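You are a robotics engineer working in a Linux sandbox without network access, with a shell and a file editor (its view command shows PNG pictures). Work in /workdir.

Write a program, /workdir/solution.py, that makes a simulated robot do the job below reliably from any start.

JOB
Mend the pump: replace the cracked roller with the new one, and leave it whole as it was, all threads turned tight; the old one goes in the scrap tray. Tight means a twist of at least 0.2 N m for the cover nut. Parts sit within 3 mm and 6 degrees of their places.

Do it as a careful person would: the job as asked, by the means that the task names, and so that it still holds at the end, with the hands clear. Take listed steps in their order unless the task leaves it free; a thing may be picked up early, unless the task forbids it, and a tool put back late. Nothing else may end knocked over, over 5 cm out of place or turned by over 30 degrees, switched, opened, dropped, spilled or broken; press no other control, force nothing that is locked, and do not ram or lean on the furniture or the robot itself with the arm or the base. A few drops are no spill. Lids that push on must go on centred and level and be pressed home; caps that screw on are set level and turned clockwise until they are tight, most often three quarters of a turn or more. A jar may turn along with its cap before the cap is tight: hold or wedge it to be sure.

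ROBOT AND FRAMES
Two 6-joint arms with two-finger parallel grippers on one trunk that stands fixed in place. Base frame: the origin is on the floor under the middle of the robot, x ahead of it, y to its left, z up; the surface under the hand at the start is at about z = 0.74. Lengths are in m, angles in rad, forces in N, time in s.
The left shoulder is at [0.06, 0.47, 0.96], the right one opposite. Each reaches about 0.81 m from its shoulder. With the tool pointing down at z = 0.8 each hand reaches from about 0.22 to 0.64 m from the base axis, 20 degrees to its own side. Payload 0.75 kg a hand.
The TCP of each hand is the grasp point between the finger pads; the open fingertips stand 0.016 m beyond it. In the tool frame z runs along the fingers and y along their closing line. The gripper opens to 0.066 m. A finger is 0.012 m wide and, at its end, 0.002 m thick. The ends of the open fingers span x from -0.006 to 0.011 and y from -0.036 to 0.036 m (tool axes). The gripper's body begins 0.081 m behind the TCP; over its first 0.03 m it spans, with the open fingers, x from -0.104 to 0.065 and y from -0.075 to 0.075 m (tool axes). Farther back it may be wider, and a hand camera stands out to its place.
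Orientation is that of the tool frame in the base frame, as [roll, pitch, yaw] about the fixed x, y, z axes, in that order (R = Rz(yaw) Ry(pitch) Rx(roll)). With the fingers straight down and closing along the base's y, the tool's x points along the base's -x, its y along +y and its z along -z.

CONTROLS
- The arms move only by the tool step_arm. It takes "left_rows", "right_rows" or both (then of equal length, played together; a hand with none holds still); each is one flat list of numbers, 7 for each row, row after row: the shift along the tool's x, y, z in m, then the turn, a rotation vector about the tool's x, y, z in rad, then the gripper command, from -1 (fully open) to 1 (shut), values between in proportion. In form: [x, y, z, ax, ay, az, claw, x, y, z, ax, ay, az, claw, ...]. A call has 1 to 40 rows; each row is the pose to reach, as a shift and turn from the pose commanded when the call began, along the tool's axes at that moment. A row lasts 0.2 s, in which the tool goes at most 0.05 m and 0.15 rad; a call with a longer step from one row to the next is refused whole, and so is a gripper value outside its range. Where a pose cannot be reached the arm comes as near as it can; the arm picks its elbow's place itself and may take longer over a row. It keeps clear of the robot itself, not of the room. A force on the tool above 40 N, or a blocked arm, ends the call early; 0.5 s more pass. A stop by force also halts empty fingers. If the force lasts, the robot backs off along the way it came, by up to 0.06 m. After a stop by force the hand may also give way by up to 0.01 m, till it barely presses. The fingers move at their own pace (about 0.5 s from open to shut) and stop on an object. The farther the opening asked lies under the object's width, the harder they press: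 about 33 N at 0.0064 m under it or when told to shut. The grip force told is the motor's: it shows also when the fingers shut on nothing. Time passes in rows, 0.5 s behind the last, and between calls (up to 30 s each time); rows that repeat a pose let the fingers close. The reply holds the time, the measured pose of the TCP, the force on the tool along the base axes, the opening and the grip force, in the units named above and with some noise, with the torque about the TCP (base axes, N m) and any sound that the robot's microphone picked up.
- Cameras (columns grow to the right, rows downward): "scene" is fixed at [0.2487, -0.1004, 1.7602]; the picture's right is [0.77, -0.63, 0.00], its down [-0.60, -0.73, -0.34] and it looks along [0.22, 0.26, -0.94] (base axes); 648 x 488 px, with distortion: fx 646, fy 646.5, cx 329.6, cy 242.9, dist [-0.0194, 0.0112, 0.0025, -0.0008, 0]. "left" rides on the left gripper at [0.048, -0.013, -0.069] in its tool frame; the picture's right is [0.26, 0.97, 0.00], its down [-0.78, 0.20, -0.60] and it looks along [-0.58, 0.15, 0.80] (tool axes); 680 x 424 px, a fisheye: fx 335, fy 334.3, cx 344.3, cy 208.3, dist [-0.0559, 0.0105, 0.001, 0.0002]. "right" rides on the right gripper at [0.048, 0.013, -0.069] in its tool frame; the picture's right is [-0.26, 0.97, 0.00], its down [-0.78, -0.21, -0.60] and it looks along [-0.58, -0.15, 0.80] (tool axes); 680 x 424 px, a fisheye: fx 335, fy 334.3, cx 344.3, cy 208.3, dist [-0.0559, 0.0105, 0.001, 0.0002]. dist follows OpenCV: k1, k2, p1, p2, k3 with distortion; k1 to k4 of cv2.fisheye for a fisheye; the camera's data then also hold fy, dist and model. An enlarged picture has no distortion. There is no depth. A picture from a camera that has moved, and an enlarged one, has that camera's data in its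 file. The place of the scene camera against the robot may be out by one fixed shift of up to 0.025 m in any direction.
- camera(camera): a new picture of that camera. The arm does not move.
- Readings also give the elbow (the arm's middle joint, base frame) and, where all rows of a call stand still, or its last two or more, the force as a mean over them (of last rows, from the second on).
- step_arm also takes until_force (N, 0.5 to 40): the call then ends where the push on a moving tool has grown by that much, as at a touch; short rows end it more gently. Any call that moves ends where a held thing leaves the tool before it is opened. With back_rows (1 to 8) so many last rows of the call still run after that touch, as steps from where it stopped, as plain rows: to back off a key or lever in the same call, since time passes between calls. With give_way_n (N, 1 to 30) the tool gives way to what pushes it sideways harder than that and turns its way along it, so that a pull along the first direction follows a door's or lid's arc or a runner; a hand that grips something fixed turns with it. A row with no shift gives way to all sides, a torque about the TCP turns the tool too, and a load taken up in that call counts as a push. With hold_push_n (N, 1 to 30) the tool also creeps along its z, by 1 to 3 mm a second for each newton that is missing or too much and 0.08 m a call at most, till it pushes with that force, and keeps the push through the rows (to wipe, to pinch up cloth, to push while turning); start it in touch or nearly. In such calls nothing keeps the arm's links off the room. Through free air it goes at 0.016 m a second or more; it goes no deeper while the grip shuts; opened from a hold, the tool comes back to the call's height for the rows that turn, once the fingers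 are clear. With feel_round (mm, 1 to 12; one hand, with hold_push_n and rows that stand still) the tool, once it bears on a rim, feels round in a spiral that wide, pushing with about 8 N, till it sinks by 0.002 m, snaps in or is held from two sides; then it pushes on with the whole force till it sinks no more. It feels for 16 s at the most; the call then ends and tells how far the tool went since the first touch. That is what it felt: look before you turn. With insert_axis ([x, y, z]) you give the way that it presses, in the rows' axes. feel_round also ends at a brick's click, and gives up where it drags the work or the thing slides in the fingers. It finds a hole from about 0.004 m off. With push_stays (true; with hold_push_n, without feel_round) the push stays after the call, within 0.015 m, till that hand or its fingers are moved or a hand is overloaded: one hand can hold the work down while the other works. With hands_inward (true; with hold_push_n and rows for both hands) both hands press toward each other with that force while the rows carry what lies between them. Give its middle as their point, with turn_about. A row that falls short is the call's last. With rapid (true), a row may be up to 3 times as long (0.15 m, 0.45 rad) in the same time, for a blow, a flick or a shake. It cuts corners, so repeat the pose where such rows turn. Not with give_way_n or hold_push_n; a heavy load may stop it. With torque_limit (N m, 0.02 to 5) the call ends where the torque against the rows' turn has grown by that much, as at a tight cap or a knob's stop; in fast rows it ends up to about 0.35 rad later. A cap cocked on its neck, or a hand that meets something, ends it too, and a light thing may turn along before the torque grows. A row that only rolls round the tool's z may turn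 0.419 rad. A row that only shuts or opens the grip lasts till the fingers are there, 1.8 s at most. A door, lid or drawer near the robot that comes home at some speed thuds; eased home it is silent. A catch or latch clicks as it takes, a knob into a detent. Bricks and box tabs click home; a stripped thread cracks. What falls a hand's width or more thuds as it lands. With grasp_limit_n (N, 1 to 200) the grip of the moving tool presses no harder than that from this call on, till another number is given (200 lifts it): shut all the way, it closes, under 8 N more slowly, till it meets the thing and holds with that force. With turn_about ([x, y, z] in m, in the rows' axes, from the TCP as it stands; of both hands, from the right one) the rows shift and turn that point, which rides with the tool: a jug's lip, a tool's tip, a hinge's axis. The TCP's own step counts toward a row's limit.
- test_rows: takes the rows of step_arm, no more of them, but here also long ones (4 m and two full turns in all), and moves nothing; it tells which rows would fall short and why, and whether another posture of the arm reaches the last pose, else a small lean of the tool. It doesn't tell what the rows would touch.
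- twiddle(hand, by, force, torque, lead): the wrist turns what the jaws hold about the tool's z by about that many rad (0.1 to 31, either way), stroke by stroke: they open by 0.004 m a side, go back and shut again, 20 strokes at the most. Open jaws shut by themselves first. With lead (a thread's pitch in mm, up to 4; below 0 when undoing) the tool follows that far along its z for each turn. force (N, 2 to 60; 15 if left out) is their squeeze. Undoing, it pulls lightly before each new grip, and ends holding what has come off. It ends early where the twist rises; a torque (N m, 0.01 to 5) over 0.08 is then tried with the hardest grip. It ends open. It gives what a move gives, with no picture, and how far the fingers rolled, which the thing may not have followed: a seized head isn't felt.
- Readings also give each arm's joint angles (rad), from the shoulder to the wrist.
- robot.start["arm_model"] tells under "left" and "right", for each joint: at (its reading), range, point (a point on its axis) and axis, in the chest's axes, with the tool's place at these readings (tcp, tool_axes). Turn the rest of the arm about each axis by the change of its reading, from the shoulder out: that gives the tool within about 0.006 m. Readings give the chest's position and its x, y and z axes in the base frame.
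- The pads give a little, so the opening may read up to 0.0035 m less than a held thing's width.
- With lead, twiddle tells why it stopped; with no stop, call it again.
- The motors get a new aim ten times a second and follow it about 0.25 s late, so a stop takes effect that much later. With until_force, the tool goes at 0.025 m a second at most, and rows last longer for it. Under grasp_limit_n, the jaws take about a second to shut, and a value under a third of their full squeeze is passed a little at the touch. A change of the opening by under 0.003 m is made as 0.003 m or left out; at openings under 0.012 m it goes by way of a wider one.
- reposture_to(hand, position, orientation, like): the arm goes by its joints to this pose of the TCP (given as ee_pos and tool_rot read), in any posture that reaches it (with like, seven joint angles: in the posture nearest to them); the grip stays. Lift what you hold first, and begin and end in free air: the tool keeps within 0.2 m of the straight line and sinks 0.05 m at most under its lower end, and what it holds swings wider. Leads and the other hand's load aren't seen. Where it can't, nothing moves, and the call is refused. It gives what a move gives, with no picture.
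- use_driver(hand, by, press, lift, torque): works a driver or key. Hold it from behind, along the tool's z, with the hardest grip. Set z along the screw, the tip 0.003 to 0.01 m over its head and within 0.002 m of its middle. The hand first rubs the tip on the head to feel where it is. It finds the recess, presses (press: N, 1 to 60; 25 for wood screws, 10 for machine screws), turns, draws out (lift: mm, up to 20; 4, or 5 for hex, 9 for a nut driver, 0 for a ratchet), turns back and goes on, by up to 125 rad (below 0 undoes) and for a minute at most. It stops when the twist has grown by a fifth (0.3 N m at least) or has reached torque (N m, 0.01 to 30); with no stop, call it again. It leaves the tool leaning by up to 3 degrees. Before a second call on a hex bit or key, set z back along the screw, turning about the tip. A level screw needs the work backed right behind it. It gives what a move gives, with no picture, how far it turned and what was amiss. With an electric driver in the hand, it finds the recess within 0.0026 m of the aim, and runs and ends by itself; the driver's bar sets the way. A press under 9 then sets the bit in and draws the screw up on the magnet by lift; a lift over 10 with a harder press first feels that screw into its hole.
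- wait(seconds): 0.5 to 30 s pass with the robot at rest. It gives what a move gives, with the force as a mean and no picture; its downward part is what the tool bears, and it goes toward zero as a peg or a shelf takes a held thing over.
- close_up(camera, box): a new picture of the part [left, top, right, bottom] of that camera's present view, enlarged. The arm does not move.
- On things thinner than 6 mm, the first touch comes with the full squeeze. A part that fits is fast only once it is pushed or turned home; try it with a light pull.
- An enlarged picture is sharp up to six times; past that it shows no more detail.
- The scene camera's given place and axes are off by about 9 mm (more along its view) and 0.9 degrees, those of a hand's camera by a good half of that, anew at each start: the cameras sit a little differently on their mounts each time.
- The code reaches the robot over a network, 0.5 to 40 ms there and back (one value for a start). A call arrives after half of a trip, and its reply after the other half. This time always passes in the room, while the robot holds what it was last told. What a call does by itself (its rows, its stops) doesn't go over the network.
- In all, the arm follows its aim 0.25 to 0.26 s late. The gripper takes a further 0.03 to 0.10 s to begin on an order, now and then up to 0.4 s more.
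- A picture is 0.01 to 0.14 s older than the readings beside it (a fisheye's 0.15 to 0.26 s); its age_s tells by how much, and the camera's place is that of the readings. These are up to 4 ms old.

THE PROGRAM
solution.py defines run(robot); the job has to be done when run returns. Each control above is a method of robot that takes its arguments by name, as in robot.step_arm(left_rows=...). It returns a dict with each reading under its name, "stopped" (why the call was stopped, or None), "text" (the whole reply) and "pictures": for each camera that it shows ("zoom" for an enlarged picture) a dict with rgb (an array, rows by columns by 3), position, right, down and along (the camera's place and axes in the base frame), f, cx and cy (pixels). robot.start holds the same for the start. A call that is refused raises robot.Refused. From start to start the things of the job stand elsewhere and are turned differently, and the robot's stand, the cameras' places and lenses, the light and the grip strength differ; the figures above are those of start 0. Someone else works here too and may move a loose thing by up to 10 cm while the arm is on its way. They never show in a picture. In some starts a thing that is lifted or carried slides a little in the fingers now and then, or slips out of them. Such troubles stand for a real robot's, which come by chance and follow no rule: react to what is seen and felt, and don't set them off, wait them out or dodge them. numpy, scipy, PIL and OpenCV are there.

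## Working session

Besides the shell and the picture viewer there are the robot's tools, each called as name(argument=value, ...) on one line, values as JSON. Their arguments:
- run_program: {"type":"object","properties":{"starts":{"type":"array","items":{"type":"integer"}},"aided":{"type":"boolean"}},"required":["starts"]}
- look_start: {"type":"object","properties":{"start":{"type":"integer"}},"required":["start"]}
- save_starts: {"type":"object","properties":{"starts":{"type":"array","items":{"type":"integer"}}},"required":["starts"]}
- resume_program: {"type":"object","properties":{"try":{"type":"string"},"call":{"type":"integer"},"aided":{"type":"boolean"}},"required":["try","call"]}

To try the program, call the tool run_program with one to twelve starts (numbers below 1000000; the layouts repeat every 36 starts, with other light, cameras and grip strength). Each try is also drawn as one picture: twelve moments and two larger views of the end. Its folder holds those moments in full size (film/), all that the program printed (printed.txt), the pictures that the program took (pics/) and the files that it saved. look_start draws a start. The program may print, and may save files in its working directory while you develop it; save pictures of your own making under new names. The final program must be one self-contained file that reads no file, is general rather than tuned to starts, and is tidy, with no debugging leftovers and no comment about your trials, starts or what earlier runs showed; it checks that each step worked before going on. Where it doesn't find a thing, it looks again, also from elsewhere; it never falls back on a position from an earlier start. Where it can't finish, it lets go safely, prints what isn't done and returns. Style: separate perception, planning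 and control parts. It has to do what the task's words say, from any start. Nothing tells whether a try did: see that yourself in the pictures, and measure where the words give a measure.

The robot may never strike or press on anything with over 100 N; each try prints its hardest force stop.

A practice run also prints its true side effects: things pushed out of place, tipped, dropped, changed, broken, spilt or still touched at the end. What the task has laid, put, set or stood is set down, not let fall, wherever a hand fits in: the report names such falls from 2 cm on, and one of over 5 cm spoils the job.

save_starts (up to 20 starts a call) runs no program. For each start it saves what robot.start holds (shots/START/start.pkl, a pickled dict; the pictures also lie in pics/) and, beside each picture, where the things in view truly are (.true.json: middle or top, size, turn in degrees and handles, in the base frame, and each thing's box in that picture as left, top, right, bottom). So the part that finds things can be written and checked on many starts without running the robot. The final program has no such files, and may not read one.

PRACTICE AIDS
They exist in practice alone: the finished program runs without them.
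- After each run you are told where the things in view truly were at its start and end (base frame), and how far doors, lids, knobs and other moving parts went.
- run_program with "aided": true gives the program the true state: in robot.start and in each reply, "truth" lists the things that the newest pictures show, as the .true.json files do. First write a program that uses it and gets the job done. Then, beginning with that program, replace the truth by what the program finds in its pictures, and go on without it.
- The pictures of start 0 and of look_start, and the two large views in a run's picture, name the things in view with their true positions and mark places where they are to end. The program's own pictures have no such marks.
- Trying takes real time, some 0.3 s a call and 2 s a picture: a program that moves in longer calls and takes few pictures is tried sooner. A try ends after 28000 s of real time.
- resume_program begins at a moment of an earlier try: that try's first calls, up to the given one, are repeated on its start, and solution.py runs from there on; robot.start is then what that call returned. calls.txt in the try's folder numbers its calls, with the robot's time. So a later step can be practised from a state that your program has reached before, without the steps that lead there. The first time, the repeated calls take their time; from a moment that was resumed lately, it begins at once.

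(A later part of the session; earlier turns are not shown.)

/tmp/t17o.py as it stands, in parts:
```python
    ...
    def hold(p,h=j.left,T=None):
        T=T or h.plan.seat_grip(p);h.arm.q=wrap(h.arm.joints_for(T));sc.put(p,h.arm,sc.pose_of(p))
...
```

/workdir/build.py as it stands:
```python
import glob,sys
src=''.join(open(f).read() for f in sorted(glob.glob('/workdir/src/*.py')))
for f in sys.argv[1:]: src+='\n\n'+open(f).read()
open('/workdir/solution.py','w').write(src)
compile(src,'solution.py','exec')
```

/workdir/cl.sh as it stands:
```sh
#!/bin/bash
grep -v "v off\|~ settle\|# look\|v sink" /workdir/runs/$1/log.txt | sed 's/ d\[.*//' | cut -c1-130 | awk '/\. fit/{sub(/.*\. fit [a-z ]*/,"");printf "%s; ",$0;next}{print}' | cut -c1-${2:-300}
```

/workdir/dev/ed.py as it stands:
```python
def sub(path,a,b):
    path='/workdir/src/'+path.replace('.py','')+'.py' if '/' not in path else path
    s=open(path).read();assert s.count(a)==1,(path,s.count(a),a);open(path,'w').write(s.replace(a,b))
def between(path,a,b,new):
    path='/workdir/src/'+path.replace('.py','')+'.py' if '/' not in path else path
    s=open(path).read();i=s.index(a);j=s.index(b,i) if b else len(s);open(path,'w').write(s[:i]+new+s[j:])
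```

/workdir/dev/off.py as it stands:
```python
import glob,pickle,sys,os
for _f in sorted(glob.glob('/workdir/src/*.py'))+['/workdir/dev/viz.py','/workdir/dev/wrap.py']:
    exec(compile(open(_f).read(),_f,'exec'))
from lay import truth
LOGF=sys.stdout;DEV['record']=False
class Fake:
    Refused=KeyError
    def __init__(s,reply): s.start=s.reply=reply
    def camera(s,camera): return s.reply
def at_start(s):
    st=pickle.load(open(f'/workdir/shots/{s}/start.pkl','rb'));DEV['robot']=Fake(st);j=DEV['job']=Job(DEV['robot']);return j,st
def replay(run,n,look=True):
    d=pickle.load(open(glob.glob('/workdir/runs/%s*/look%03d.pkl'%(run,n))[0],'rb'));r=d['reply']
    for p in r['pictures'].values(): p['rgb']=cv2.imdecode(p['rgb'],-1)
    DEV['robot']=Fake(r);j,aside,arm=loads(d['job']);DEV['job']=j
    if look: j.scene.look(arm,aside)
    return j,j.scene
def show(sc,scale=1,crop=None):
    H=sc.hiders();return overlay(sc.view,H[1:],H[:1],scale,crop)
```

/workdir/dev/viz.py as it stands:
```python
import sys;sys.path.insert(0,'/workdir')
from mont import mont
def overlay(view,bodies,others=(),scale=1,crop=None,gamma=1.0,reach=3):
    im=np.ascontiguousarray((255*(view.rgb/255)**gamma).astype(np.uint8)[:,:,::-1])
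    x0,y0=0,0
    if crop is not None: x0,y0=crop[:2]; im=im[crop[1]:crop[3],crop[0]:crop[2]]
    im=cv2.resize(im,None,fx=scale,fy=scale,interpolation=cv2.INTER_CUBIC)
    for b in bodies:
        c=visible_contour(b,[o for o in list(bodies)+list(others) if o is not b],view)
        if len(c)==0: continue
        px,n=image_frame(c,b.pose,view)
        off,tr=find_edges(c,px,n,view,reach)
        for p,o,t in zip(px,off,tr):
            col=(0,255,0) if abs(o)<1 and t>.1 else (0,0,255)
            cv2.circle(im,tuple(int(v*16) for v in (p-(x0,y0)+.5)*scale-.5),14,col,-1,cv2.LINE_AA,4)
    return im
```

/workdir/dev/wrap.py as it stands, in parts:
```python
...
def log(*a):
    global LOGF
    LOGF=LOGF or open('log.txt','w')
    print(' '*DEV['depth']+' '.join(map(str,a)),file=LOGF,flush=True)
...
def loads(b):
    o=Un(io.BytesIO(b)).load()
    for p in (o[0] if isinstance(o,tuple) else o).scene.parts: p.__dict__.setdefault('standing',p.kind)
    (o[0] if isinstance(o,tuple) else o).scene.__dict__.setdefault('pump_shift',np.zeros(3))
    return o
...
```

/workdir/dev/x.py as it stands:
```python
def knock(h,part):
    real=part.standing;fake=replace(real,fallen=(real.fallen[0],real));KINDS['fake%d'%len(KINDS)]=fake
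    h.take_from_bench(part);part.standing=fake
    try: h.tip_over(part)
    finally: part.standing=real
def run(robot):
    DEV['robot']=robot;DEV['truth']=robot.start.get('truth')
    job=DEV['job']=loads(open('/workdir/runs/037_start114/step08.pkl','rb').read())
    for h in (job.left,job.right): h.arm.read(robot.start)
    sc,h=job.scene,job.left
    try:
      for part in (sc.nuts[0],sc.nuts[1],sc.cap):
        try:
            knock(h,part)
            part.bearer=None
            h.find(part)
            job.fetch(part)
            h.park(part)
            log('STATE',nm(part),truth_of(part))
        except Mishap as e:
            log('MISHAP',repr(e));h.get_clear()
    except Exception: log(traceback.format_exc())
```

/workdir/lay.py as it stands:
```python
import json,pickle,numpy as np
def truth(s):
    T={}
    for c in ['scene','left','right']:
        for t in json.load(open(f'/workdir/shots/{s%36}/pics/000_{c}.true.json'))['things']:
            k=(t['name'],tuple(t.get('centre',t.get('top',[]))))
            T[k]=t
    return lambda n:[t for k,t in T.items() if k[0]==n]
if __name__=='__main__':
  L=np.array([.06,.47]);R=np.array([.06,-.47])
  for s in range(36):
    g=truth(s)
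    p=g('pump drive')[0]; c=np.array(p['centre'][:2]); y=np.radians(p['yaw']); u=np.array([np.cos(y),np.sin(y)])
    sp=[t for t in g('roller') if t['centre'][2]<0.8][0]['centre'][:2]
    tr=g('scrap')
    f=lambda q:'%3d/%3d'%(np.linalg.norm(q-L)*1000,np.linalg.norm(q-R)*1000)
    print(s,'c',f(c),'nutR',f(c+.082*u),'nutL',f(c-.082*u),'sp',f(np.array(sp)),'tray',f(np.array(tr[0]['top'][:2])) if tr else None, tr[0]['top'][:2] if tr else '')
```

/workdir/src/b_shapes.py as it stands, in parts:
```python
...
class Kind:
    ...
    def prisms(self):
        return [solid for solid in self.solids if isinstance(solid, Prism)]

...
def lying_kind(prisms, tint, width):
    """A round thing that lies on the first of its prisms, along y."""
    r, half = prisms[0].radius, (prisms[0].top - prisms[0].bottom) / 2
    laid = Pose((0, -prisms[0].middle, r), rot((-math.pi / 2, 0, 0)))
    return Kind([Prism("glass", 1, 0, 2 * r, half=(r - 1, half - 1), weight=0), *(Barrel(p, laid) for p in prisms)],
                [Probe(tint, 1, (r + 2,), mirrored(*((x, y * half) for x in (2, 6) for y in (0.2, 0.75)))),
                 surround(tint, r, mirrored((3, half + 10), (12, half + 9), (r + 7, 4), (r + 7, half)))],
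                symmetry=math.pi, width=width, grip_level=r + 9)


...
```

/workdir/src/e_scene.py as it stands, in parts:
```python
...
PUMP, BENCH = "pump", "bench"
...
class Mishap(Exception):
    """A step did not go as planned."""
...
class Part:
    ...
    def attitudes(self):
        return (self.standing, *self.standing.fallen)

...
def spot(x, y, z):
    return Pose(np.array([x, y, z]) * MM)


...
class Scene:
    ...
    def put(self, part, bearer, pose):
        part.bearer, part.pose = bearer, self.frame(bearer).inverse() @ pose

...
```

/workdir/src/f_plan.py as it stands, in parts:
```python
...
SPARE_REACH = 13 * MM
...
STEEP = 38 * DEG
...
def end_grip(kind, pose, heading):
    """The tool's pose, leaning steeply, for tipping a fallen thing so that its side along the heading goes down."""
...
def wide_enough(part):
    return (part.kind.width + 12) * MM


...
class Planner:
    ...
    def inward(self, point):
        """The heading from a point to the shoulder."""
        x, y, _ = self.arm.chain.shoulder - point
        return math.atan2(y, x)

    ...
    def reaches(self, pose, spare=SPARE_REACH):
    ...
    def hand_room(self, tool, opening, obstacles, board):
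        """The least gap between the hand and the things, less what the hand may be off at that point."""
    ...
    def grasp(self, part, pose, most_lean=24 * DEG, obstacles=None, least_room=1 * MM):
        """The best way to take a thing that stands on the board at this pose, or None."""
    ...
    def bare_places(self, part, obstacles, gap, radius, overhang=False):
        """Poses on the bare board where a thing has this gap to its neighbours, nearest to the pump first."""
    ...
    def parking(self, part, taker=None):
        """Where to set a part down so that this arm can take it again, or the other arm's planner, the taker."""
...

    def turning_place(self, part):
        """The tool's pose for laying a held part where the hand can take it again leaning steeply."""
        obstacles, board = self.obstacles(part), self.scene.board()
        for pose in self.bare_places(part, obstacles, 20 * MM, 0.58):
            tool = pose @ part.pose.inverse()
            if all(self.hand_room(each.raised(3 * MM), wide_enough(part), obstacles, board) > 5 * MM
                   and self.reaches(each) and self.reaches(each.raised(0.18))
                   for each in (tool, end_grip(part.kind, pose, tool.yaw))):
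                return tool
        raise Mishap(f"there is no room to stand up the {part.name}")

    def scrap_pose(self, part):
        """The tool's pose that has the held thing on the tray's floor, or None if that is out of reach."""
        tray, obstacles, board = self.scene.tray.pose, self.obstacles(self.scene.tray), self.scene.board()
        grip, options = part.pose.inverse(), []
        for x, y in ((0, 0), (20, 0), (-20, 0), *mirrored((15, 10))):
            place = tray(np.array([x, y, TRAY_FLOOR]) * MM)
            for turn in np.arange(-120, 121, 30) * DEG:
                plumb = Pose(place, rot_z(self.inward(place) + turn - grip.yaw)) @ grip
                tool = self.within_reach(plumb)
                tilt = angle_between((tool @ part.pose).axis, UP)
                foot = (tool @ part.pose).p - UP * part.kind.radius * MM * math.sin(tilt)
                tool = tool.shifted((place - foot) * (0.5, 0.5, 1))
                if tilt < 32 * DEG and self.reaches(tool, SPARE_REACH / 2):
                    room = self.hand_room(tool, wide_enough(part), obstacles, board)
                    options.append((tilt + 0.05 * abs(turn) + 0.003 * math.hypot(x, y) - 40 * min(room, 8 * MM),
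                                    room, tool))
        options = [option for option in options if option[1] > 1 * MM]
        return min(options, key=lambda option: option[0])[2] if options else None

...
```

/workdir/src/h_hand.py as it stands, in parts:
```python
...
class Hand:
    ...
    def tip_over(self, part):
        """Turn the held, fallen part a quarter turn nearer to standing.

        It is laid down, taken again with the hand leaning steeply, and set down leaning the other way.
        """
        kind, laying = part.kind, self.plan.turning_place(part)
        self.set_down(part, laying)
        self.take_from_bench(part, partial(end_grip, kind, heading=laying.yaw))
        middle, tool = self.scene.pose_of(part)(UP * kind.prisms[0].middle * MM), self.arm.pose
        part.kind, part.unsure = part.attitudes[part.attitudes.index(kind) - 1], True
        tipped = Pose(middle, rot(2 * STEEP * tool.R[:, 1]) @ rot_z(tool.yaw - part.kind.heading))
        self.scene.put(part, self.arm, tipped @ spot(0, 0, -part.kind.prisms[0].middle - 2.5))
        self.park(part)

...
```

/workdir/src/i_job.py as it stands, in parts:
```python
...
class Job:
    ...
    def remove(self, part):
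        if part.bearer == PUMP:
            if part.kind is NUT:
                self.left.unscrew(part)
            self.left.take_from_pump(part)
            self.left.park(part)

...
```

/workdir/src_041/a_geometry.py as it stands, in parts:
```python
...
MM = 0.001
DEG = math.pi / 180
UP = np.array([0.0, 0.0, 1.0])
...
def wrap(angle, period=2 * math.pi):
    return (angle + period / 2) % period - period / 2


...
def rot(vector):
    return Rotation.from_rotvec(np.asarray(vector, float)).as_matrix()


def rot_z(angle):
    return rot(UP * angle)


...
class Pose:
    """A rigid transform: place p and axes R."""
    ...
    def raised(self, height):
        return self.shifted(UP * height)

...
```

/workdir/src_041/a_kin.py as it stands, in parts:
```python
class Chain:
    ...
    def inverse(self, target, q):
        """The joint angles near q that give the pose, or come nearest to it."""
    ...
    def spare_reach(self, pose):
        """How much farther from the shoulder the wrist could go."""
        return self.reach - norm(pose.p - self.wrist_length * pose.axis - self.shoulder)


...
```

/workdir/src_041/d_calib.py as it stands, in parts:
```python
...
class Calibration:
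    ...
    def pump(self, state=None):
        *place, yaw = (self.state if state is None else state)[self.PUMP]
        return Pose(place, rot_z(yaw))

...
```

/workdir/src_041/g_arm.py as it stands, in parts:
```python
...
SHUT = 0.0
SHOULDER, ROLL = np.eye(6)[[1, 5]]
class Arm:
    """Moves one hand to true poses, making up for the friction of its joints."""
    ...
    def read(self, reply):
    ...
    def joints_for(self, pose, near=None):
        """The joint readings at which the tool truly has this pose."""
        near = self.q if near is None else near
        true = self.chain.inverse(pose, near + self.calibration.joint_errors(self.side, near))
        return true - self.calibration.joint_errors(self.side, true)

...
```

```bash
cd /workdir/dev && cat > t76.py <<'E'
import off,re
from off import *
off.LOGF=open('/dev/null','w')
for d in sorted(glob.glob('/workdir/runs/'+sys.argv[1])):
    if not os.path.exists(d+'/step08.pkl'): continue
    out=[]
    for name in ('spare','cap'):
      for att in ((1,) if name=='spare' else (1,2)):
        j=loads(open(d+'/step08.pkl','rb').read());DEV['job']=j;sc=j.scene;h=j.left;p=getattr(sc,name)
        p.kind=p.attitudes[att];T=h.plan.grasp(p,p.pose)
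        if not T: out.append('nograsp');continue
        h.arm.q=wrap(h.arm.joints_for(T));h.hold(p);t0=time.time()
        try: T=h.plan.turning_place(p);out.append('ok %.0f'%(time.time()-t0))
        except Mishap: out.append('NO %.0f'%(time.time()-t0))
    print(d[-12:],out,flush=True)
E
(timeout 560 python3 t76.py '041_*' > /tmp/a.txt 2>&1 &) ; timeout 560 python3 t76.py '037_*' > /tmp/b.txt 2>&1; sleep 25; cat /tmp/a.txt /tmp/b.txt
```

```text
041_start147 ['ok 2', 'ok 3', 'ok 10']
041_start148 ['ok 3', 'ok 5', 'NO 11']
041_start151 ['ok 3', 'ok 3', 'ok 7']
041_start153 ['ok 6', 'ok 2', 'NO 10']
041_start154 ['NO 16', 'ok 20', 'NO 17']
041_start156 ['ok 9', 'ok 0', 'NO 16']
041_start157 ['ok 1', 'ok 1', 'ok 4']
041_start159 ['NO 2', 'NO 5', 'NO 7']
037_start114 ['ok 2', 'ok 5', 'ok 10']
037_start116 ['NO 2', 'NO 4', 'NO 3']
037_start119 ['ok 5', 'ok 8', 'NO 13']
037_start120 ['ok 0', 'ok 0', 'ok 1']
037_start126 ['nograsp', 'NO 2', 'ok 1']
037_start132 ['nograsp', 'NO 21', 'NO 19']
037_start134 ['nograsp', 'ok 13', 'NO 16']
037_start136 ['nograsp', 'ok 5', 'NO 14']
037_start137 ['ok 1', 'ok 1', 'ok 1']
037_start143 ['nograsp', 'ok 1', 'NO 9']
/037_start50 ['ok 4', 'ok 2', 'ok 7']
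```

```bash
cd /workdir/dev && python3 - <<'E'
from ed import *
between('f_plan','''    def turning_place(self, part):''','''    def scrap_pose''','''    def turning_place(self, part):
        """The tool's pose for laying a held part where the hand can take it again leaning steeply, and that heading."""
        def fits(tool):
            return (self.arm.chain.spare_reach(tool.raised(0.18)) > SPARE_REACH
                    and self.hand_room(tool.raised(3 * MM), wide_enough(part), obstacles, board) > 3 * MM
                    and self.reaches(tool) and self.reaches(tool.raised(0.18)))

        obstacles, board = self.obstacles(part), self.scene.board()
        for pose in self.bare_places(part, obstacles, 16 * MM, 0.6):
            tool = pose @ part.pose.inverse()
            for heading in (tool.yaw, tool.yaw + math.pi):
                if fits(end_grip(part.kind, pose, heading)) and fits(tool):
                    return tool, heading
        raise Mishap(f"there is no room to stand up the {part.name}")

''')
sub('h_hand','''        kind, laying = part.kind, self.plan.turning_place(part)
''','''        kind, (laying, heading) = part.kind, self.plan.turning_place(part)
''')
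sub('h_hand','heading=laying.yaw))','heading=heading))')
E
python3 - <<'E'
s=open('/workdir/dev/t76.py').read()
s=s.replace("try: T=h.plan.turning_place(p);out.append('ok %.0f'%(time.time()-t0))","""try:
            T,hd=h.plan.turning_place(p);out.append('ok %d'%(wrap(hd-h.plan.inward(T.p))/DEG))
            sc.put(p,BENCH,T@p.pose);tool=end_grip(p.kind,p.pose,hd);h.arm.q=wrap(h.arm.joints_for(tool,h.arm.q+wrap(tool.yaw-h.arm.pose.yaw)*ROLL));kind=p.kind
            middle=p.pose(UP*kind.prisms[0].middle*MM);p.kind=p.attitudes[att-1]
            sc.put(p,h.arm,Pose(middle, rot(2 * STEEP * tool.R[:, 1]) @ rot_z(tool.yaw - p.kind.heading))@ spot(0, 0, -p.kind.prisms[0].middle - 2.5))
            h.plan.parking(p);out[-1]+=' P %.0fs'%(time.time()-t0)""")
open('/workdir/dev/t76.py','w').write(s)
E
(timeout 560 python3 t76.py '041_*' > /tmp/a.txt 2>&1 &) ; timeout 560 python3 t76.py '037_*' > /tmp/b.txt 2>&1; sleep 5; cat /tmp/a.txt /tmp/b.txt
```

```text
041_start147 ['ok 71 P 5s', 'ok 131 P 8s', 'ok 150 P 8s']
041_start148 ['ok 63 P 4s', 'ok 63 P 8s', 'ok 67 P 7s']
041_start151 ['ok 69 P 4s', 'ok 132 P 4s', 'ok 114 P 5s']
041_start153 ['ok 34 P 3s', 'ok 67 P 3s', 'ok 60 P 3s']
041_start154 ['ok -59 P 5s', 'ok -58 P 10s', 'ok -108 P 16s']
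041_start156 ['ok -136 P 1s', 'ok 86 P 1s', 'ok 64 P 1s']
041_start157 ['ok -99 P 1s', 'ok -39 P 2s', 'ok -42 P 3s']
041_start159 ['NO 2', 'NO 5', 'NO 6']
041_start160 ['NO 12', 'ok 46 P 10s', 'ok 132 P 5s']
041_start164 ['ok 107 P 4s', 'ok 131 P 1s', 'ok 122 P 2s']
041_start165 ['nograsp', 'ok 147 P 1s', 'ok 149 P 1s']
037_start114 ['ok -57 P 7s', 'ok 138 P 8s', 'ok 146 P 9s']
037_start116 ['ok -42 P 4s', 'NO 5', 'NO 5']
037_start119 ['ok -130 P 4s', 'ok -130 P 6s', 'ok -128 P 6s']
037_start120 ['ok 149 P 1s', 'ok 107 P 2s', 'ok 128 P 2s']
037_start126 ['nograsp', 'ok 120 P 1s', 'ok 111 P 3s']
037_start132 ['nograsp', 'ok -92 P 17s', 'ok -95 P 19s']
037_start134 ['nograsp', 'ok 82 P 15s', 'ok 84 P 15s']
037_start136 ['nograsp', 'ok 82 P 3s', 'ok 81 P 4s']
037_start137 ['ok 111 P 1s', 'ok 124 P 1s', 'ok 108 P 1s']
037_start143 ['nograsp', 'ok 72 P 3s', 'ok 70 P 3s']
/037_start50 ['ok 152 P 2s', 'ok 130 P 4s', 'ok 139 P 4s']
```

```bash
cd /workdir && python3 build.py dev/wrap.py dev/x.py && python3 -c "import solution"
```

```text
(no output)
```

resume_program(try="037_start114", call=248, aided=true)

```text
start 114: the program ran to its end; ended at 1556 s after 543 calls; force stops 0; side effects: none; picture: runs/045_start114/film.png
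truly, at the start (base frame, m): pump drive middle [0.351, 0.122, 0.821], turned -95.0 degrees; roller middle [0.398, 0.359, 0.765], turned 37.0 degrees; roller middle [0.361, 0.099, 0.847], turned -95.0 degrees; roller middle [0.365, 0.142, 0.847], turned -95.0 degrees; roller plate middle [0.351, 0.122, 0.872], turned -95.0 degrees; pump cover middle [0.351, 0.122, 0.884], turned -95.0 degrees; shaft cap middle [0.351, 0.122, 0.891], turned -95.0 degrees; cover nut middle [0.358, 0.203, 0.858], turned -95.0 degrees; cover nut middle [0.343, 0.04, 0.858], turned -95.0 degrees; cracked roller middle [0.326, 0.124, 0.847], turned -95.0 degrees; scrap top [0.446, -0.071, 0.754], turned -96.0 degrees; sample label middle [0.436, -0.235, 0.815], turned -90.0 degrees; blue kit board middle [0.373, 0.168, 0.745], turned -96.0 degrees; scrap tray middle [0.446, -0.071, 0.763], turned -96.0 degrees; label feeder middle [0.471, -0.235, 0.777], turned -90.0 degrees; brown mailer left inner wall middle [0.315, -0.331, 0.741], turned to 0.0 degrees (shut 90.0, open 0.0)
truly, at the end (base frame, m): pump drive middle [0.349, 0.121, 0.821], turned -96.0 degrees; roller middle [0.398, 0.358, 0.765], turned 37.0 degrees; roller middle [0.359, 0.098, 0.847], turned -96.0 degrees; roller middle [0.363, 0.142, 0.847], turned -96.0 degrees; roller plate middle [0.471, 0.299, 0.76], turned -118.0 degrees; pump cover middle [0.346, 0.289, 0.789], turned -28.0 degrees; shaft cap middle [0.346, 0.38, 0.758], turned 1.0 degrees; cover nut middle [0.266, -0.016, 0.758], turned 3.0 degrees; cover nut middle [0.49, 0.165, 0.758], turned 37.0 degrees; cracked roller middle [0.444, -0.061, 0.769], turned -85.0 degrees; scrap top [0.447, -0.072, 0.754], turned -96.0 degrees; blue kit board middle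 [0.373, 0.168, 0.745], turned -96.0 degrees; green lead middle [0.489, 0.545, 0.743]; green plug middle [0.605, 0.519, 0.747], turned -90.0 degrees; purple lead middle [0.49, 0.65, 0.743]; sample label middle [0.436, -0.235, 0.815], turned -90.0 degrees
truly, parts that move: brown mailer left inner wall turns from 90 (shut) to 0 (open) degrees: 0 at the start, 0 to 0 on the way, 0 at the end; brown mailer left wall top turns from 90 (shut) to 0 (open) degrees: 0 at the start, 0 to 0 on the way, 0 at the end; brown mailer left outer wall turns from 90 (shut) to 0 (open) degrees: 0 at the start, 0 to 0 on the way, 0 at the end
```

```bash
cd /workdir; ./cl.sh 045_start114 200 | grep -v "set_down\|= parking\|= hold" | sed 's/| est.*//' | head -120
```

```text
> take_from_bench left cover nut t=533
 ['stopped', 'text', 'taken', 'truth', 'pictures']
NUT 0.90/106 m95;  = see_on_bench left cover nut -> True TRUE [145. -79.   0.] y176 t0 
NUT 0.92/108 m100;  = see_on_bench left cover nut -> True TRUE [145. -79.   0.] y176 t0 
> tip_over left cover nut(flipped) t=551
 = turning_place left cover nut(flipped) -> [355.3 395.6 772.6] 2.8115 cpu 9.1 TRUE [147. -79.  26.] y176 t0 
 > take_from_bench left cover nut(flipped) . t=577
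NUT 0.94/110 m96;   = see_on_bench left cover nut(flipped) -> True TRUE [-276.  -20.    0.] y-117 t0 
NUT 0.73/88 m55;   = see_on_bench left cover nut(flipped) -> True TRUE [-276.  -20.    0.] y-117 t0 
 > park left cover nut(lying)? t=593
NUT 0.65/76 m19; NUT.lying 1.00/108 m108; NUT 0.65/76 m19;   = see_on_bench left cover nut(lying)? -> True 
> find left cover nut(lying)? t=613
NUT 0.61/25 m1; NUT.lying 0.81/46 m25;  = see_on_bench left cover nut(lying)? -> False 
NUT 0.65/72 m6; NUT.lying 1.00/108 m108; NUT.flipped 0.62/69 m8; NUT 1.00/22 m22;  = see_on_bench left cover nut(lying)? -> True 
NUT 0.63/72 m0; NUT.lying 0.92/103 m94; NUT.flipped 0.63/72 m1;  = see_on_bench left cover nut(lying)? -> True cpu 2.1 
> take_from_bench left cover nut(lying)? t=634
NUT 0.54/61 m-16; NUT.lying 0.94/99 m93; NUT.flipped 0.55/62 m-16;  = see_on_bench left cover nut(lying)? -> True 
NUT 0.43/52 m-20; NUT.lying 0.91/94 m85; NUT.flipped 0.46/54 m-17;  = see_on_bench left cover nut(lying)? -> True 
> tip_over left cover nut(lying) t=653
 = turning_place left cover nut(lying) -> [344.8 387.  771.2] 3.0362 cpu 8.2 
 > take_from_bench left cover nut(lying) . t=677
NUT.lying 0.83/91 m68;   = see_on_bench left cover nut(lying) -> True 
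NUT.lying 0.70/76 m37;   = see_on_bench left cover nut(lying) -> True 
 > park left cover nut? t=699
NUT 1.00/116 m116; NUT.lying 0.64/69 m27; NUT.flipped 0.94/91 m66;   = see_on_bench left cover nut? -> True TRUE [-257.   81.    0.] y-171 t0 
> take_from_bench left cover nut? t=718
NUT 1.00/116 m116; NUT.lying 0.60/62 m13; NUT.flipped 0.87/96 m74;  = see_on_bench left cover nut? -> True cpu 3.3 TRUE [-257.   81.    0.] y-171 t0 
NUT 1.00/116 m116; NUT.lying 0.56/57 m6; NUT.flipped 0.95/106 m83;  = see_on_bench left cover nut? -> True cpu 3.2 TRUE [-257.   81.    0.] y-171 t0 
> park left cover nut t=753
NUT 0.99/115 m114;  = see_on_bench left cover nut -> True TRUE [145. -68.   0.] y99 t0 
STATE left cover nut TRUE [145. -68.   0.] y99 t0 
> take_from_bench right cover nut t=772
NUT 1.00/116 m116;  = see_on_bench right cover nut -> True TRUE [-59. 137.   0.] y-88 t0 
NUT 0.97/113 m110;  = see_on_bench right cover nut -> True TRUE [-59. 137.   0.] y-88 t0 
> tip_over right cover nut(flipped) t=798
 = turning_place right cover nut(flipped) -> [435.2 378.  770.8] 2.0258 cpu 8.2 TRUE [-58. 139.  24.] y-88 t0 
 > take_from_bench right cover nut(flipped) . t=822
NUT 0.97/113 m106;   = see_on_bench right cover nut(flipped) -> True TRUE [-266.   60.    0.] y158 t0 
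NUT 0.72/87 m51;   = see_on_bench right cover nut(flipped) -> True TRUE [-266.   60.    0.] y158 t0 
 > park right cover nut(lying)? t=837
NUT 0.65/78 m20; NUT.lying 0.97/105 m102; NUT 0.65/78 m20;   = see_on_bench right cover nut(lying)? -> True 
> find right cover nut(lying)? t=858
NUT 0.59/31 m-9; NUT.lying 0.83/49 m26;  = see_on_bench right cover nut(lying)? -> False 
NUT 0.87/99 m41; NUT.lying 0.97/108 m105; NUT.flipped 0.90/104 m45;  = see_on_bench right cover nut(lying)? -> True 
NUT 0.69/79 m5; NUT.lying 0.97/108 m105; NUT.flipped 0.64/75 m-1;  = see_on_bench right cover nut(lying)? -> True 
> take_from_bench right cover nut(lying)? t=878
NUT 0.51/61 m-8; NUT.lying 0.95/100 m95; NUT.flipped 0.50/59 m-8;  = see_on_bench right cover nut(lying)? -> True 
NUT 0.51/56 m-13; NUT.lying 0.96/99 m95; NUT.flipped 0.50/57 m-7;  = see_on_bench right cover nut(lying)? -> True 
> tip_over right cover nut(lying) t=898
 = turning_place right cover nut(lying) -> [444.  359.8 771.1] 1.8584 cpu 7.9 
 > take_from_bench right cover nut(lying) . t=922
NUT.lying 0.87/96 m82;   = see_on_bench right cover nut(lying) -> True 
NUT.lying 0.71/77 m44;   = see_on_bench right cover nut(lying) -> True 
 > park right cover nut? t=938
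NUT 0.99/115 m114; NUT.lying 0.67/73 m29; NUT.flipped 0.83/81 m47;   = see_on_bench right cover nut? -> True TRUE [-239.  152.    0.] y78 t0 
> take_from_bench right cover nut? t=958
NUT 1.00/116 m116; NUT.lying 0.55/58 m8; NUT.flipped 0.90/98 m76;  = see_on_bench right cover nut? -> True cpu 3.1 TRUE [-239.  152.    0.] y78 t0 
NUT 0.98/114 m112; NUT.lying 0.55/57 m0; NUT.flipped 0.94/106 m86;  = see_on_bench right cover nut? -> True cpu 3.2 TRUE [-239.  152.    0.] y78 t0 
> park right cover nut t=985
NUT 1.00/116 m116;  = see_on_bench right cover nut -> True TRUE [-58. 136.   0.] y133 t0 
STATE right cover nut TRUE [-58. 136.   0.] y133 t0 
> take_from_bench shaft cap t=1003
CAP 1.00/96 m96;  = see_on_bench shaft cap -> True TRUE [-118.  111.    0.] y-135 t0 
CAP 0.90/86 m76;  = see_on_bench shaft cap -> True TRUE [-118.  111.    0.] y-135 t0 
> tip_over shaft cap(flipped) t=1025
 = turning_place shaft cap(flipped) -> [516.3 251.6 767.6] 5.2531 cpu 8.2 TRUE [-120.  110.   24.] y-135 t0 
 > take_from_bench shaft cap(flipped) . t=1048
CAP 0.95/91 m86;   = see_on_bench shaft cap(flipped) -> True TRUE [-149.  154.    0.] y-65 t0 
CAP 0.89/85 m74;   = see_on_bench shaft cap(flipped) -> True TRUE [-149.  154.    0.] y-65 t0 
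 > park shaft cap(lying)? t=1066
CAP 0.60/58 m20; CAP.lying 1.00/96 m96; CAP 0.60/58 m20;   = see_on_bench shaft cap(lying)? -> True TRUE [-267.   79.    4.] y-65 t90 
> find shaft cap(lying)? t=1084
 = see_on_bench shaft cap(lying)? -> False 
CAP 0.70/67 m38; CAP.lying 0.94/90 m84; CAP.flipped 0.64/72 m19;  = see_on_bench shaft cap(lying)? -> True TRUE [-267.   79.    4.] y-65 t90 
CAP 0.44/42 m-12; CAP.lying 0.99/95 m94; CAP.flipped 0.44/53 m-27;  = see_on_bench shaft cap(lying)? -> True TRUE [-267.   79.    4.] y-65 t90 
> take_from_bench shaft cap(lying)? t=1103
CAP 0.41/39 m-21; CAP.lying 1.00/96 m96; CAP.flipped 0.40/48 m-38;  = see_on_bench shaft cap(lying)? -> True TRUE [-267.   79.    4.] y-65 t90 
CAP 0.49/47 m-2; CAP.lying 1.00/96 m96; CAP.flipped 0.48/58 m-19;  = see_on_bench shaft cap(lying)? -> True TRUE [-267.   79.    4.] y-65 t90 
> tip_over shaft cap(lying) t=1121
 = turning_place shaft cap(lying) -> [489.  206.7 771.2] 5.0001 cpu 4.5 TRUE [-268.   77.   28.] y-65 t90 
 > take_from_bench shaft cap(lying) . t=1141
CAP.lying 0.73/70 m44;   = see_on_bench shaft cap(lying) -> True TRUE [-102.  131.    4.] y-67 t90 
CAP.lying 0.73/70 m44;   = see_on_bench shaft cap(lying) -> True TRUE [-102.  131.    4.] y-67 t90 
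 > park shaft cap? t=1160
CAP 1.00/96 m96; CAP.lying 0.66/63 m30; CAP.flipped 1.00/113 m113;   = see_on_bench shaft cap(flipped)? -> True cpu 2.1 TRUE [-246.  141.    0.] y-124 t180 
> take_from_bench shaft cap(flipped)? t=1179
CAP 0.95/91 m86; CAP.lying 0.55/53 m10; CAP.flipped 0.94/116 m110;  = see_on_bench shaft cap(flipped)? -> True cpu 2.5 TRUE [-246.  141.    0.] y-124 t180 
CAP 0.92/88 m80; CAP.lying 0.44/39 m-16; CAP.flipped 0.91/110 m98;  = see_on_bench shaft cap(flipped)? -> True cpu 2.2 TRUE [-246.  141.    0.] y-124 t180 
> tip_over shaft cap(flipped) t=1202
 = turning_place shaft cap(flipped) -> [516.8 241.6 770.4] 5.2377 cpu 6.6 TRUE [-247.  142.   25.] y-124 t180 
 > take_from_bench shaft cap(flipped) . t=1224
CAP.flipped 1.00/122 m122;   = see_on_bench shaft cap(flipped) -> True TRUE [-141.  154.    0.] y-168 t180 
CAP.flipped 0.86/107 m92;   = see_on_bench shaft cap(flipped) -> True TRUE [-141.  154.    0.] y-168 t180 
 > park shaft cap(lying)? t=1244
CAP 0.56/54 m12; CAP.lying 1.00/96 m96; CAP.flipped 0.54/56 m-1;   = see_on_bench shaft cap(lying)? -> True TRUE [-269.   84.    4.] y112 t90 
> take_from_bench shaft cap(lying)? t=1262
CAP 0.40/38 m-20; CAP.lying 1.00/96 m96; CAP.flipped 0.42/51 m-36;  = see_on_bench shaft cap(lying)? -> True TRUE [-269.   84.    4.] y112 t90 
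CAP 0.48/46 m-4; CAP.lying 1.00/96 m96; CAP.flipped 0.45/53 m-28;  = see_on_bench shaft cap(lying)? -> True TRUE [-269.   84.    4.] y112 t90 
> tip_over shaft cap(lying) t=1280
 = turning_place shaft cap(lying) -> [489.1 207.  769.7] 5.0057 cpu 4.8 TRUE [-270.   84.   30.] y112 t90 
 > take_from_bench shaft cap(lying) . t=1304
CAP.lying 0.74/71 m46;   = see_on_bench shaft cap(lying) -> True TRUE [-102.  131.    4.] y-67 t90 
CAP.lying 0.73/70 m40;   = see_on_bench shaft cap(lying) -> True TRUE [-102.  131.    4.] y-67 t90 
 > park shaft cap? t=1331
CAP 1.00/96 m96; CAP.lying 0.68/65 m34; CAP.flipped 1.00/113 m113;   = see_on_bench shaft cap(flipped)? -> True cpu 2.0 TRUE [-262.  113.    0.] y-101 t180 
> take_from_bench shaft cap(flipped)? t=1350
CAP 0.95/91 m86; CAP.lying 0.61/59 m22; CAP.flipped 0.95/117 m112;  = see_on_bench shaft cap(flipped)? -> True cpu 2.5 TRUE [-262.  113.    0.] y-101 t180 
CAP 0.92/88 m80; CAP.lying 0.47/45 m-7; CAP.flipped 0.91/112 m102;  = see_on_bench shaft cap(flipped)? -> True cpu 2.6 TRUE [-262.  113.    0.] y-101 t180 
> tip_over shaft cap(flipped) t=1372
 = turning_place shaft cap(flipped) -> [308.5 378.  768. ] -2.9854 cpu 8.1 TRUE [-263.  114.   26.] y-103 t179 
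 > take_from_bench shaft cap(flipped) . t=1396
CAP.flipped 0.92/113 m104;   = see_on_bench shaft cap(flipped) -> True TRUE [-253.  -65.    0.] y-79 t180 
CAP.flipped 0.83/102 m82;   = see_on_bench shaft cap(flipped) -> True TRUE [-253.  -65.    0.] y-79 t180 
 > park shaft cap(lying)? t=1413
CAP 0.56/54 m12; CAP.lying 1.00/96 m96; CAP.flipped 0.58/65 m6;   = see_on_bench shaft cap(lying)? -> True TRUE [-268.   85.    4.] y-67 t90 
> take_from_bench shaft cap(lying)? t=1432
CAP 0.42/40 m-16; CAP.lying 1.00/96 m96; CAP.flipped 0.41/50 m-35;  = see_on_bench shaft cap(lying)? -> True TRUE [-268.   85.    4.] y-67 t90 
CAP 0.49/47 m-4; CAP.lying 1.00/96 m96; CAP.flipped 0.50/63 m-20;  = see_on_bench shaft cap(lying)? -> True TRUE [-268.   85.    4.] y-67 t90 
> tip_over shaft cap(lying) t=1454
 = turning_place shaft cap(lying) -> [444.2 360.  772.1] 1.8620 cpu 6.1 TRUE [-269.   86.   28.] y-67 t90 
```

```bash
cd /workdir/dev && python3 - <<'E'
from ed import *
sub('f_plan','''        obstacles, board = self.obstacles(part), self.scene.board()
        for pose in self.bare_places(part, obstacles, 16 * MM, 0.6):
            tool = pose @ part.pose.inverse()
            for heading in (tool.yaw, tool.yaw + math.pi):
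                if fits(end_grip(part.kind, pose, heading)) and fits(tool):
''','''        obstacles, board = self.obstacles(part), self.scene.board()
        foot_first = part.kind.flat_sided and part.kind is not part.attitudes[-1]
        for pose in self.bare_places(part, obstacles, 16 * MM, 0.6):
            tool = pose @ part.pose.inverse()
            for heading in pose.yaw + part.kind.heading + np.array([0] if foot_first else [0, math.pi]):
                if fits(end_grip(part.kind, pose, heading)) and fits(tool):
''')
sub('f_plan','''        """The tool's pose for laying a held part where the hand can take it again leaning steeply, and that heading."""
''','''        """The tool's pose for laying a held part where the hand can take it again leaning steeply, and that heading.

        A lying part that could also stand on its head has to go down foot first.
        """
''')
sub('b_shapes','''"""A round thing that lies on the first of its prisms, along y."""''','''"""A round thing that lies on the first of its prisms, with its top along y."""''')
E
(timeout 560 python3 t76.py '041_*' > /tmp/a.txt 2>&1 &) ; timeout 560 python3 t76.py '037_*' > /tmp/b.txt 2>&1; sleep 5; cat /tmp/a.txt /tmp/b.txt | grep -c ok;  cat /tmp/a.txt /tmp/b.txt | grep NO
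```

```text
20
041_start159 ['NO 2', 'NO 3', 'NO 6']
041_start160 ['NO 12', 'ok 46 P 7s', 'ok 46 P 9s']
037_start116 ['ok -42 P 4s', 'NO 3', 'NO 5']
037_start126 ['nograsp', 'NO 2', 'ok 119 P 3s']
```

```bash
cd /workdir && for f in runs/0{25,26,36,37,41}_*/log.txt; do grep -n -B4 "left the tool" $f | grep -v "v off\|~ settle" | tail -n +1 | cut -c1-120 | sed "s|^|${f:5:12} |" | grep "= hold\|> set_down\|> put_in\|> draw\|left the tool\|> park"; done | cut -c1-140 | head -50; cat sm.sh
```

```text
025_start60/ 201- = hold new roller -> None TRUE [ -2. 103.   1.] y81 t0 | est [ -1.5 102.8   0.1] y93 t0.1
025_start60/ 202-> park new roller t=564
025_start60/ 204- > set_down new roller [280.9 144.3 782. ] t=564
025_start60/ 205:  ! t=572.8 stopped in row 5 (left hand): the held thing left the tool; the commanded pose is now the measured one t
025_start60/ 206:MISHAP Mishap('stopped in row 5 (left hand): the held thing left the tool; the commanded pose is now the measured on
025_start60/ 248- = hold roller plate -> None TRUE [-245.  116.    1.] y-6 t0 | est [-244.7  116.5   -1.1] y-6 t0.1
025_start60/ 249-> put_in_pump roller plate t=642
025_start60/ 250: ! t=643.9 stopped in row 6 (left hand): the held thing left the tool; the commanded pose is now the measured one No
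025_start60/ 251:MISHAP Mishap('stopped in row 6 (left hand): the held thing left the tool; the commanded pose is now the measured on
025_start60/ 355- = hold cover -> None TRUE [-183.   21.   -0.] y72 t0 | est [-183.6   21.6    0.2] y72 t0.0
025_start60/ 356-> put_in_pump cover t=816
025_start60/ 357: ! t=817.6 stopped in row 7 (left hand): the held thing left the tool; the commanded pose is now the measured one th
025_start60/ 358:MISHAP Mishap('stopped in row 7 (left hand): the held thing left the tool; the commanded pose is now the measured on
025_start60/ 402- = hold right cover nut -> None TRUE [152. -90.   2.] y8 t0 | est [150.4 -90.4   0.5] y165 t0.0
025_start60/ 403-> put_in_pump right cover nut t=885
025_start60/ 404: ! t=887.1 stopped in row 7 (left hand): the held thing left the tool; the commanded pose is now the measured one th
025_start60/ 405:MISHAP Mishap('stopped in row 7 (left hand): the held thing left the tool; the commanded pose is now the measured on
026_start107 420: ! t=1127.7 stopped in row 23 (left hand): the held thing left the tool; the commanded pose is now the measured one 
026_start78/ 340- = hold cover -> None TRUE [176. -25.   2.] y54 t0 | est [175.6 -25.5  -0.4] y53 t0.1
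026_start78/ 341: ! t=799.1 stopped in row 6 (left hand): the held thing left the tool; the commanded pose is now the measured one No
026_start78/ 342:MISHAP Mishap('stopped in row 6 (left hand): the held thing left the tool; the commanded pose is now the measured on
026_start80/ 119: ! t=558.0 stopped in row 24 (left hand): the held thing left the tool; the commanded pose is now the measured one t
036_start50/ 266- = hold roller plate -> None TRUE [-137.  224.    1.] y-49 t0 | est [-139.2  224.4   -1. ] y-47 t0.0
036_start50/ 267-> put_in_pump roller plate t=660
036_start50/ 268: ! t=661.3 stopped in row 6 (left hand): the held thing left the tool; the commanded pose is now the measured one th
036_start50/ 269:MISHAP Mishap('stopped in row 6 (left hand): the held thing left the tool; the commanded pose is now the measured on
036_start63/ 604: ! t=1324.6 stopped in row 35 (left hand): the held thing left the tool; the commanded pose is now the measured one 
037_start120 141-> park cover t=508
037_start120 143- > set_down cover [452.7 243.1 835.8] t=508
037_start120 144:  ! t=512.4 stopped in row 7 (left hand): the held thing left the tool; the commanded pose is now the measured one N
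037_start120 145:MISHAP Mishap('stopped in row 7 (left hand): the held thing left the tool; the commanded pose is now the measured on
041_start165 61-> park right cover nut t=188
041_start165 64- > set_down right cover nut [317.6 162.3 769.9] t=188
041_start165 65:  ! t=195.9 stopped in row 12 (left hand): the held thing left the tool; the commanded pose is now the measured one N
041_start165 66:MISHAP Mishap('stopped in row 12 (left hand): the held thing left the tool; the commanded pose is now the measured on
#!/bin/bash
# compact summary of a run call: sm.sh NNN
for d in /workdir/runs/$1_start*; do echo "== $(basename $d) $(tail -1 $d/log.txt | cut -c1-80)"; awk '/^STEP/{s=$2} /MISHAP|Traceback|Error|lower.*False|see_in_hand.*False|! t=/&&!/torque grew| pop | snap /{sub(/^ +/,"");sub(/; the commanded pose is now the measured one/,"");print "  ["s"] L"NR" "substr($0,1,150)} /= wring/{w=w" "$5} END{print "  wring"w}' $d/log.txt; done
```

```bash
cd /workdir && cat > dev/inj2.py <<'E'
# fault injection: open the fingers at a random row of the first carry of two parts
INJ=dict(plan=None,armed=None)
def _arm(name):
    f=getattr(Hand,name)
    def g(s,part,*a,**k):
        r=f(s,part,*a,**k)
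        if INJ['plan'] is None:
            rng=INJ['rng']=np.random.default_rng(int(abs(DEV['robot'].start['left_ee_pos'][0]*1e4+DEV['robot'].start['right_ee_pos'][1]*1e7))+INJSEED)
            opts=[('take_from_pump',n) for n in ('right cover nut','left cover nut','shaft cap','roller plate','cracked roller')]+[('take_from_bench',n) for n in ('new roller','roller plate','shaft cap','left cover nut','right cover nut')]
            INJ['plan']=[opts[i] for i in rng.permutation(len(opts))[:2]];log('INJECT plan',INJ['plan'])
        if (name,part.name) in INJ['plan']: INJ['plan'].remove((name,part.name));INJ['armed']=[part,int(INJ['rng'].integers(2,13))]
        return r
    setattr(Hand,name,g)
_arm('take_from_pump');_arm('take_from_bench')
_snd=Arm.send
def _send2(s,aims,grips=None,*a,**k):
    A=INJ['armed']
    if A and grips is None and A[0].bearer is s:
        if len(aims)>A[1]:
            n=A[1];INJ['armed']=None;aims=list(aims[:n+3]);w=(A[0].kind.width+9)*MM
            log('INJECT drop',A[0].name,'at',DEV['job'].scene.pump.inverse()(s.calibration.tool(s.side,aims[n]).p)*1000)
            _snd(s,aims+aims[-1:]*3,[SHUT]*n+[w]*(len(aims)+3-n),may_stop=True);raise Mishap('injected drop')
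        A[1]-=len(aims)
    return _snd(s,aims,grips,*a,**k)
Arm.send=_send2
INJSEED=0
E
python3 build.py dev/wrap.py dev/inj2.py && python3 -c "import solution"; cp -r src src_046
```

```text
(no output)
```

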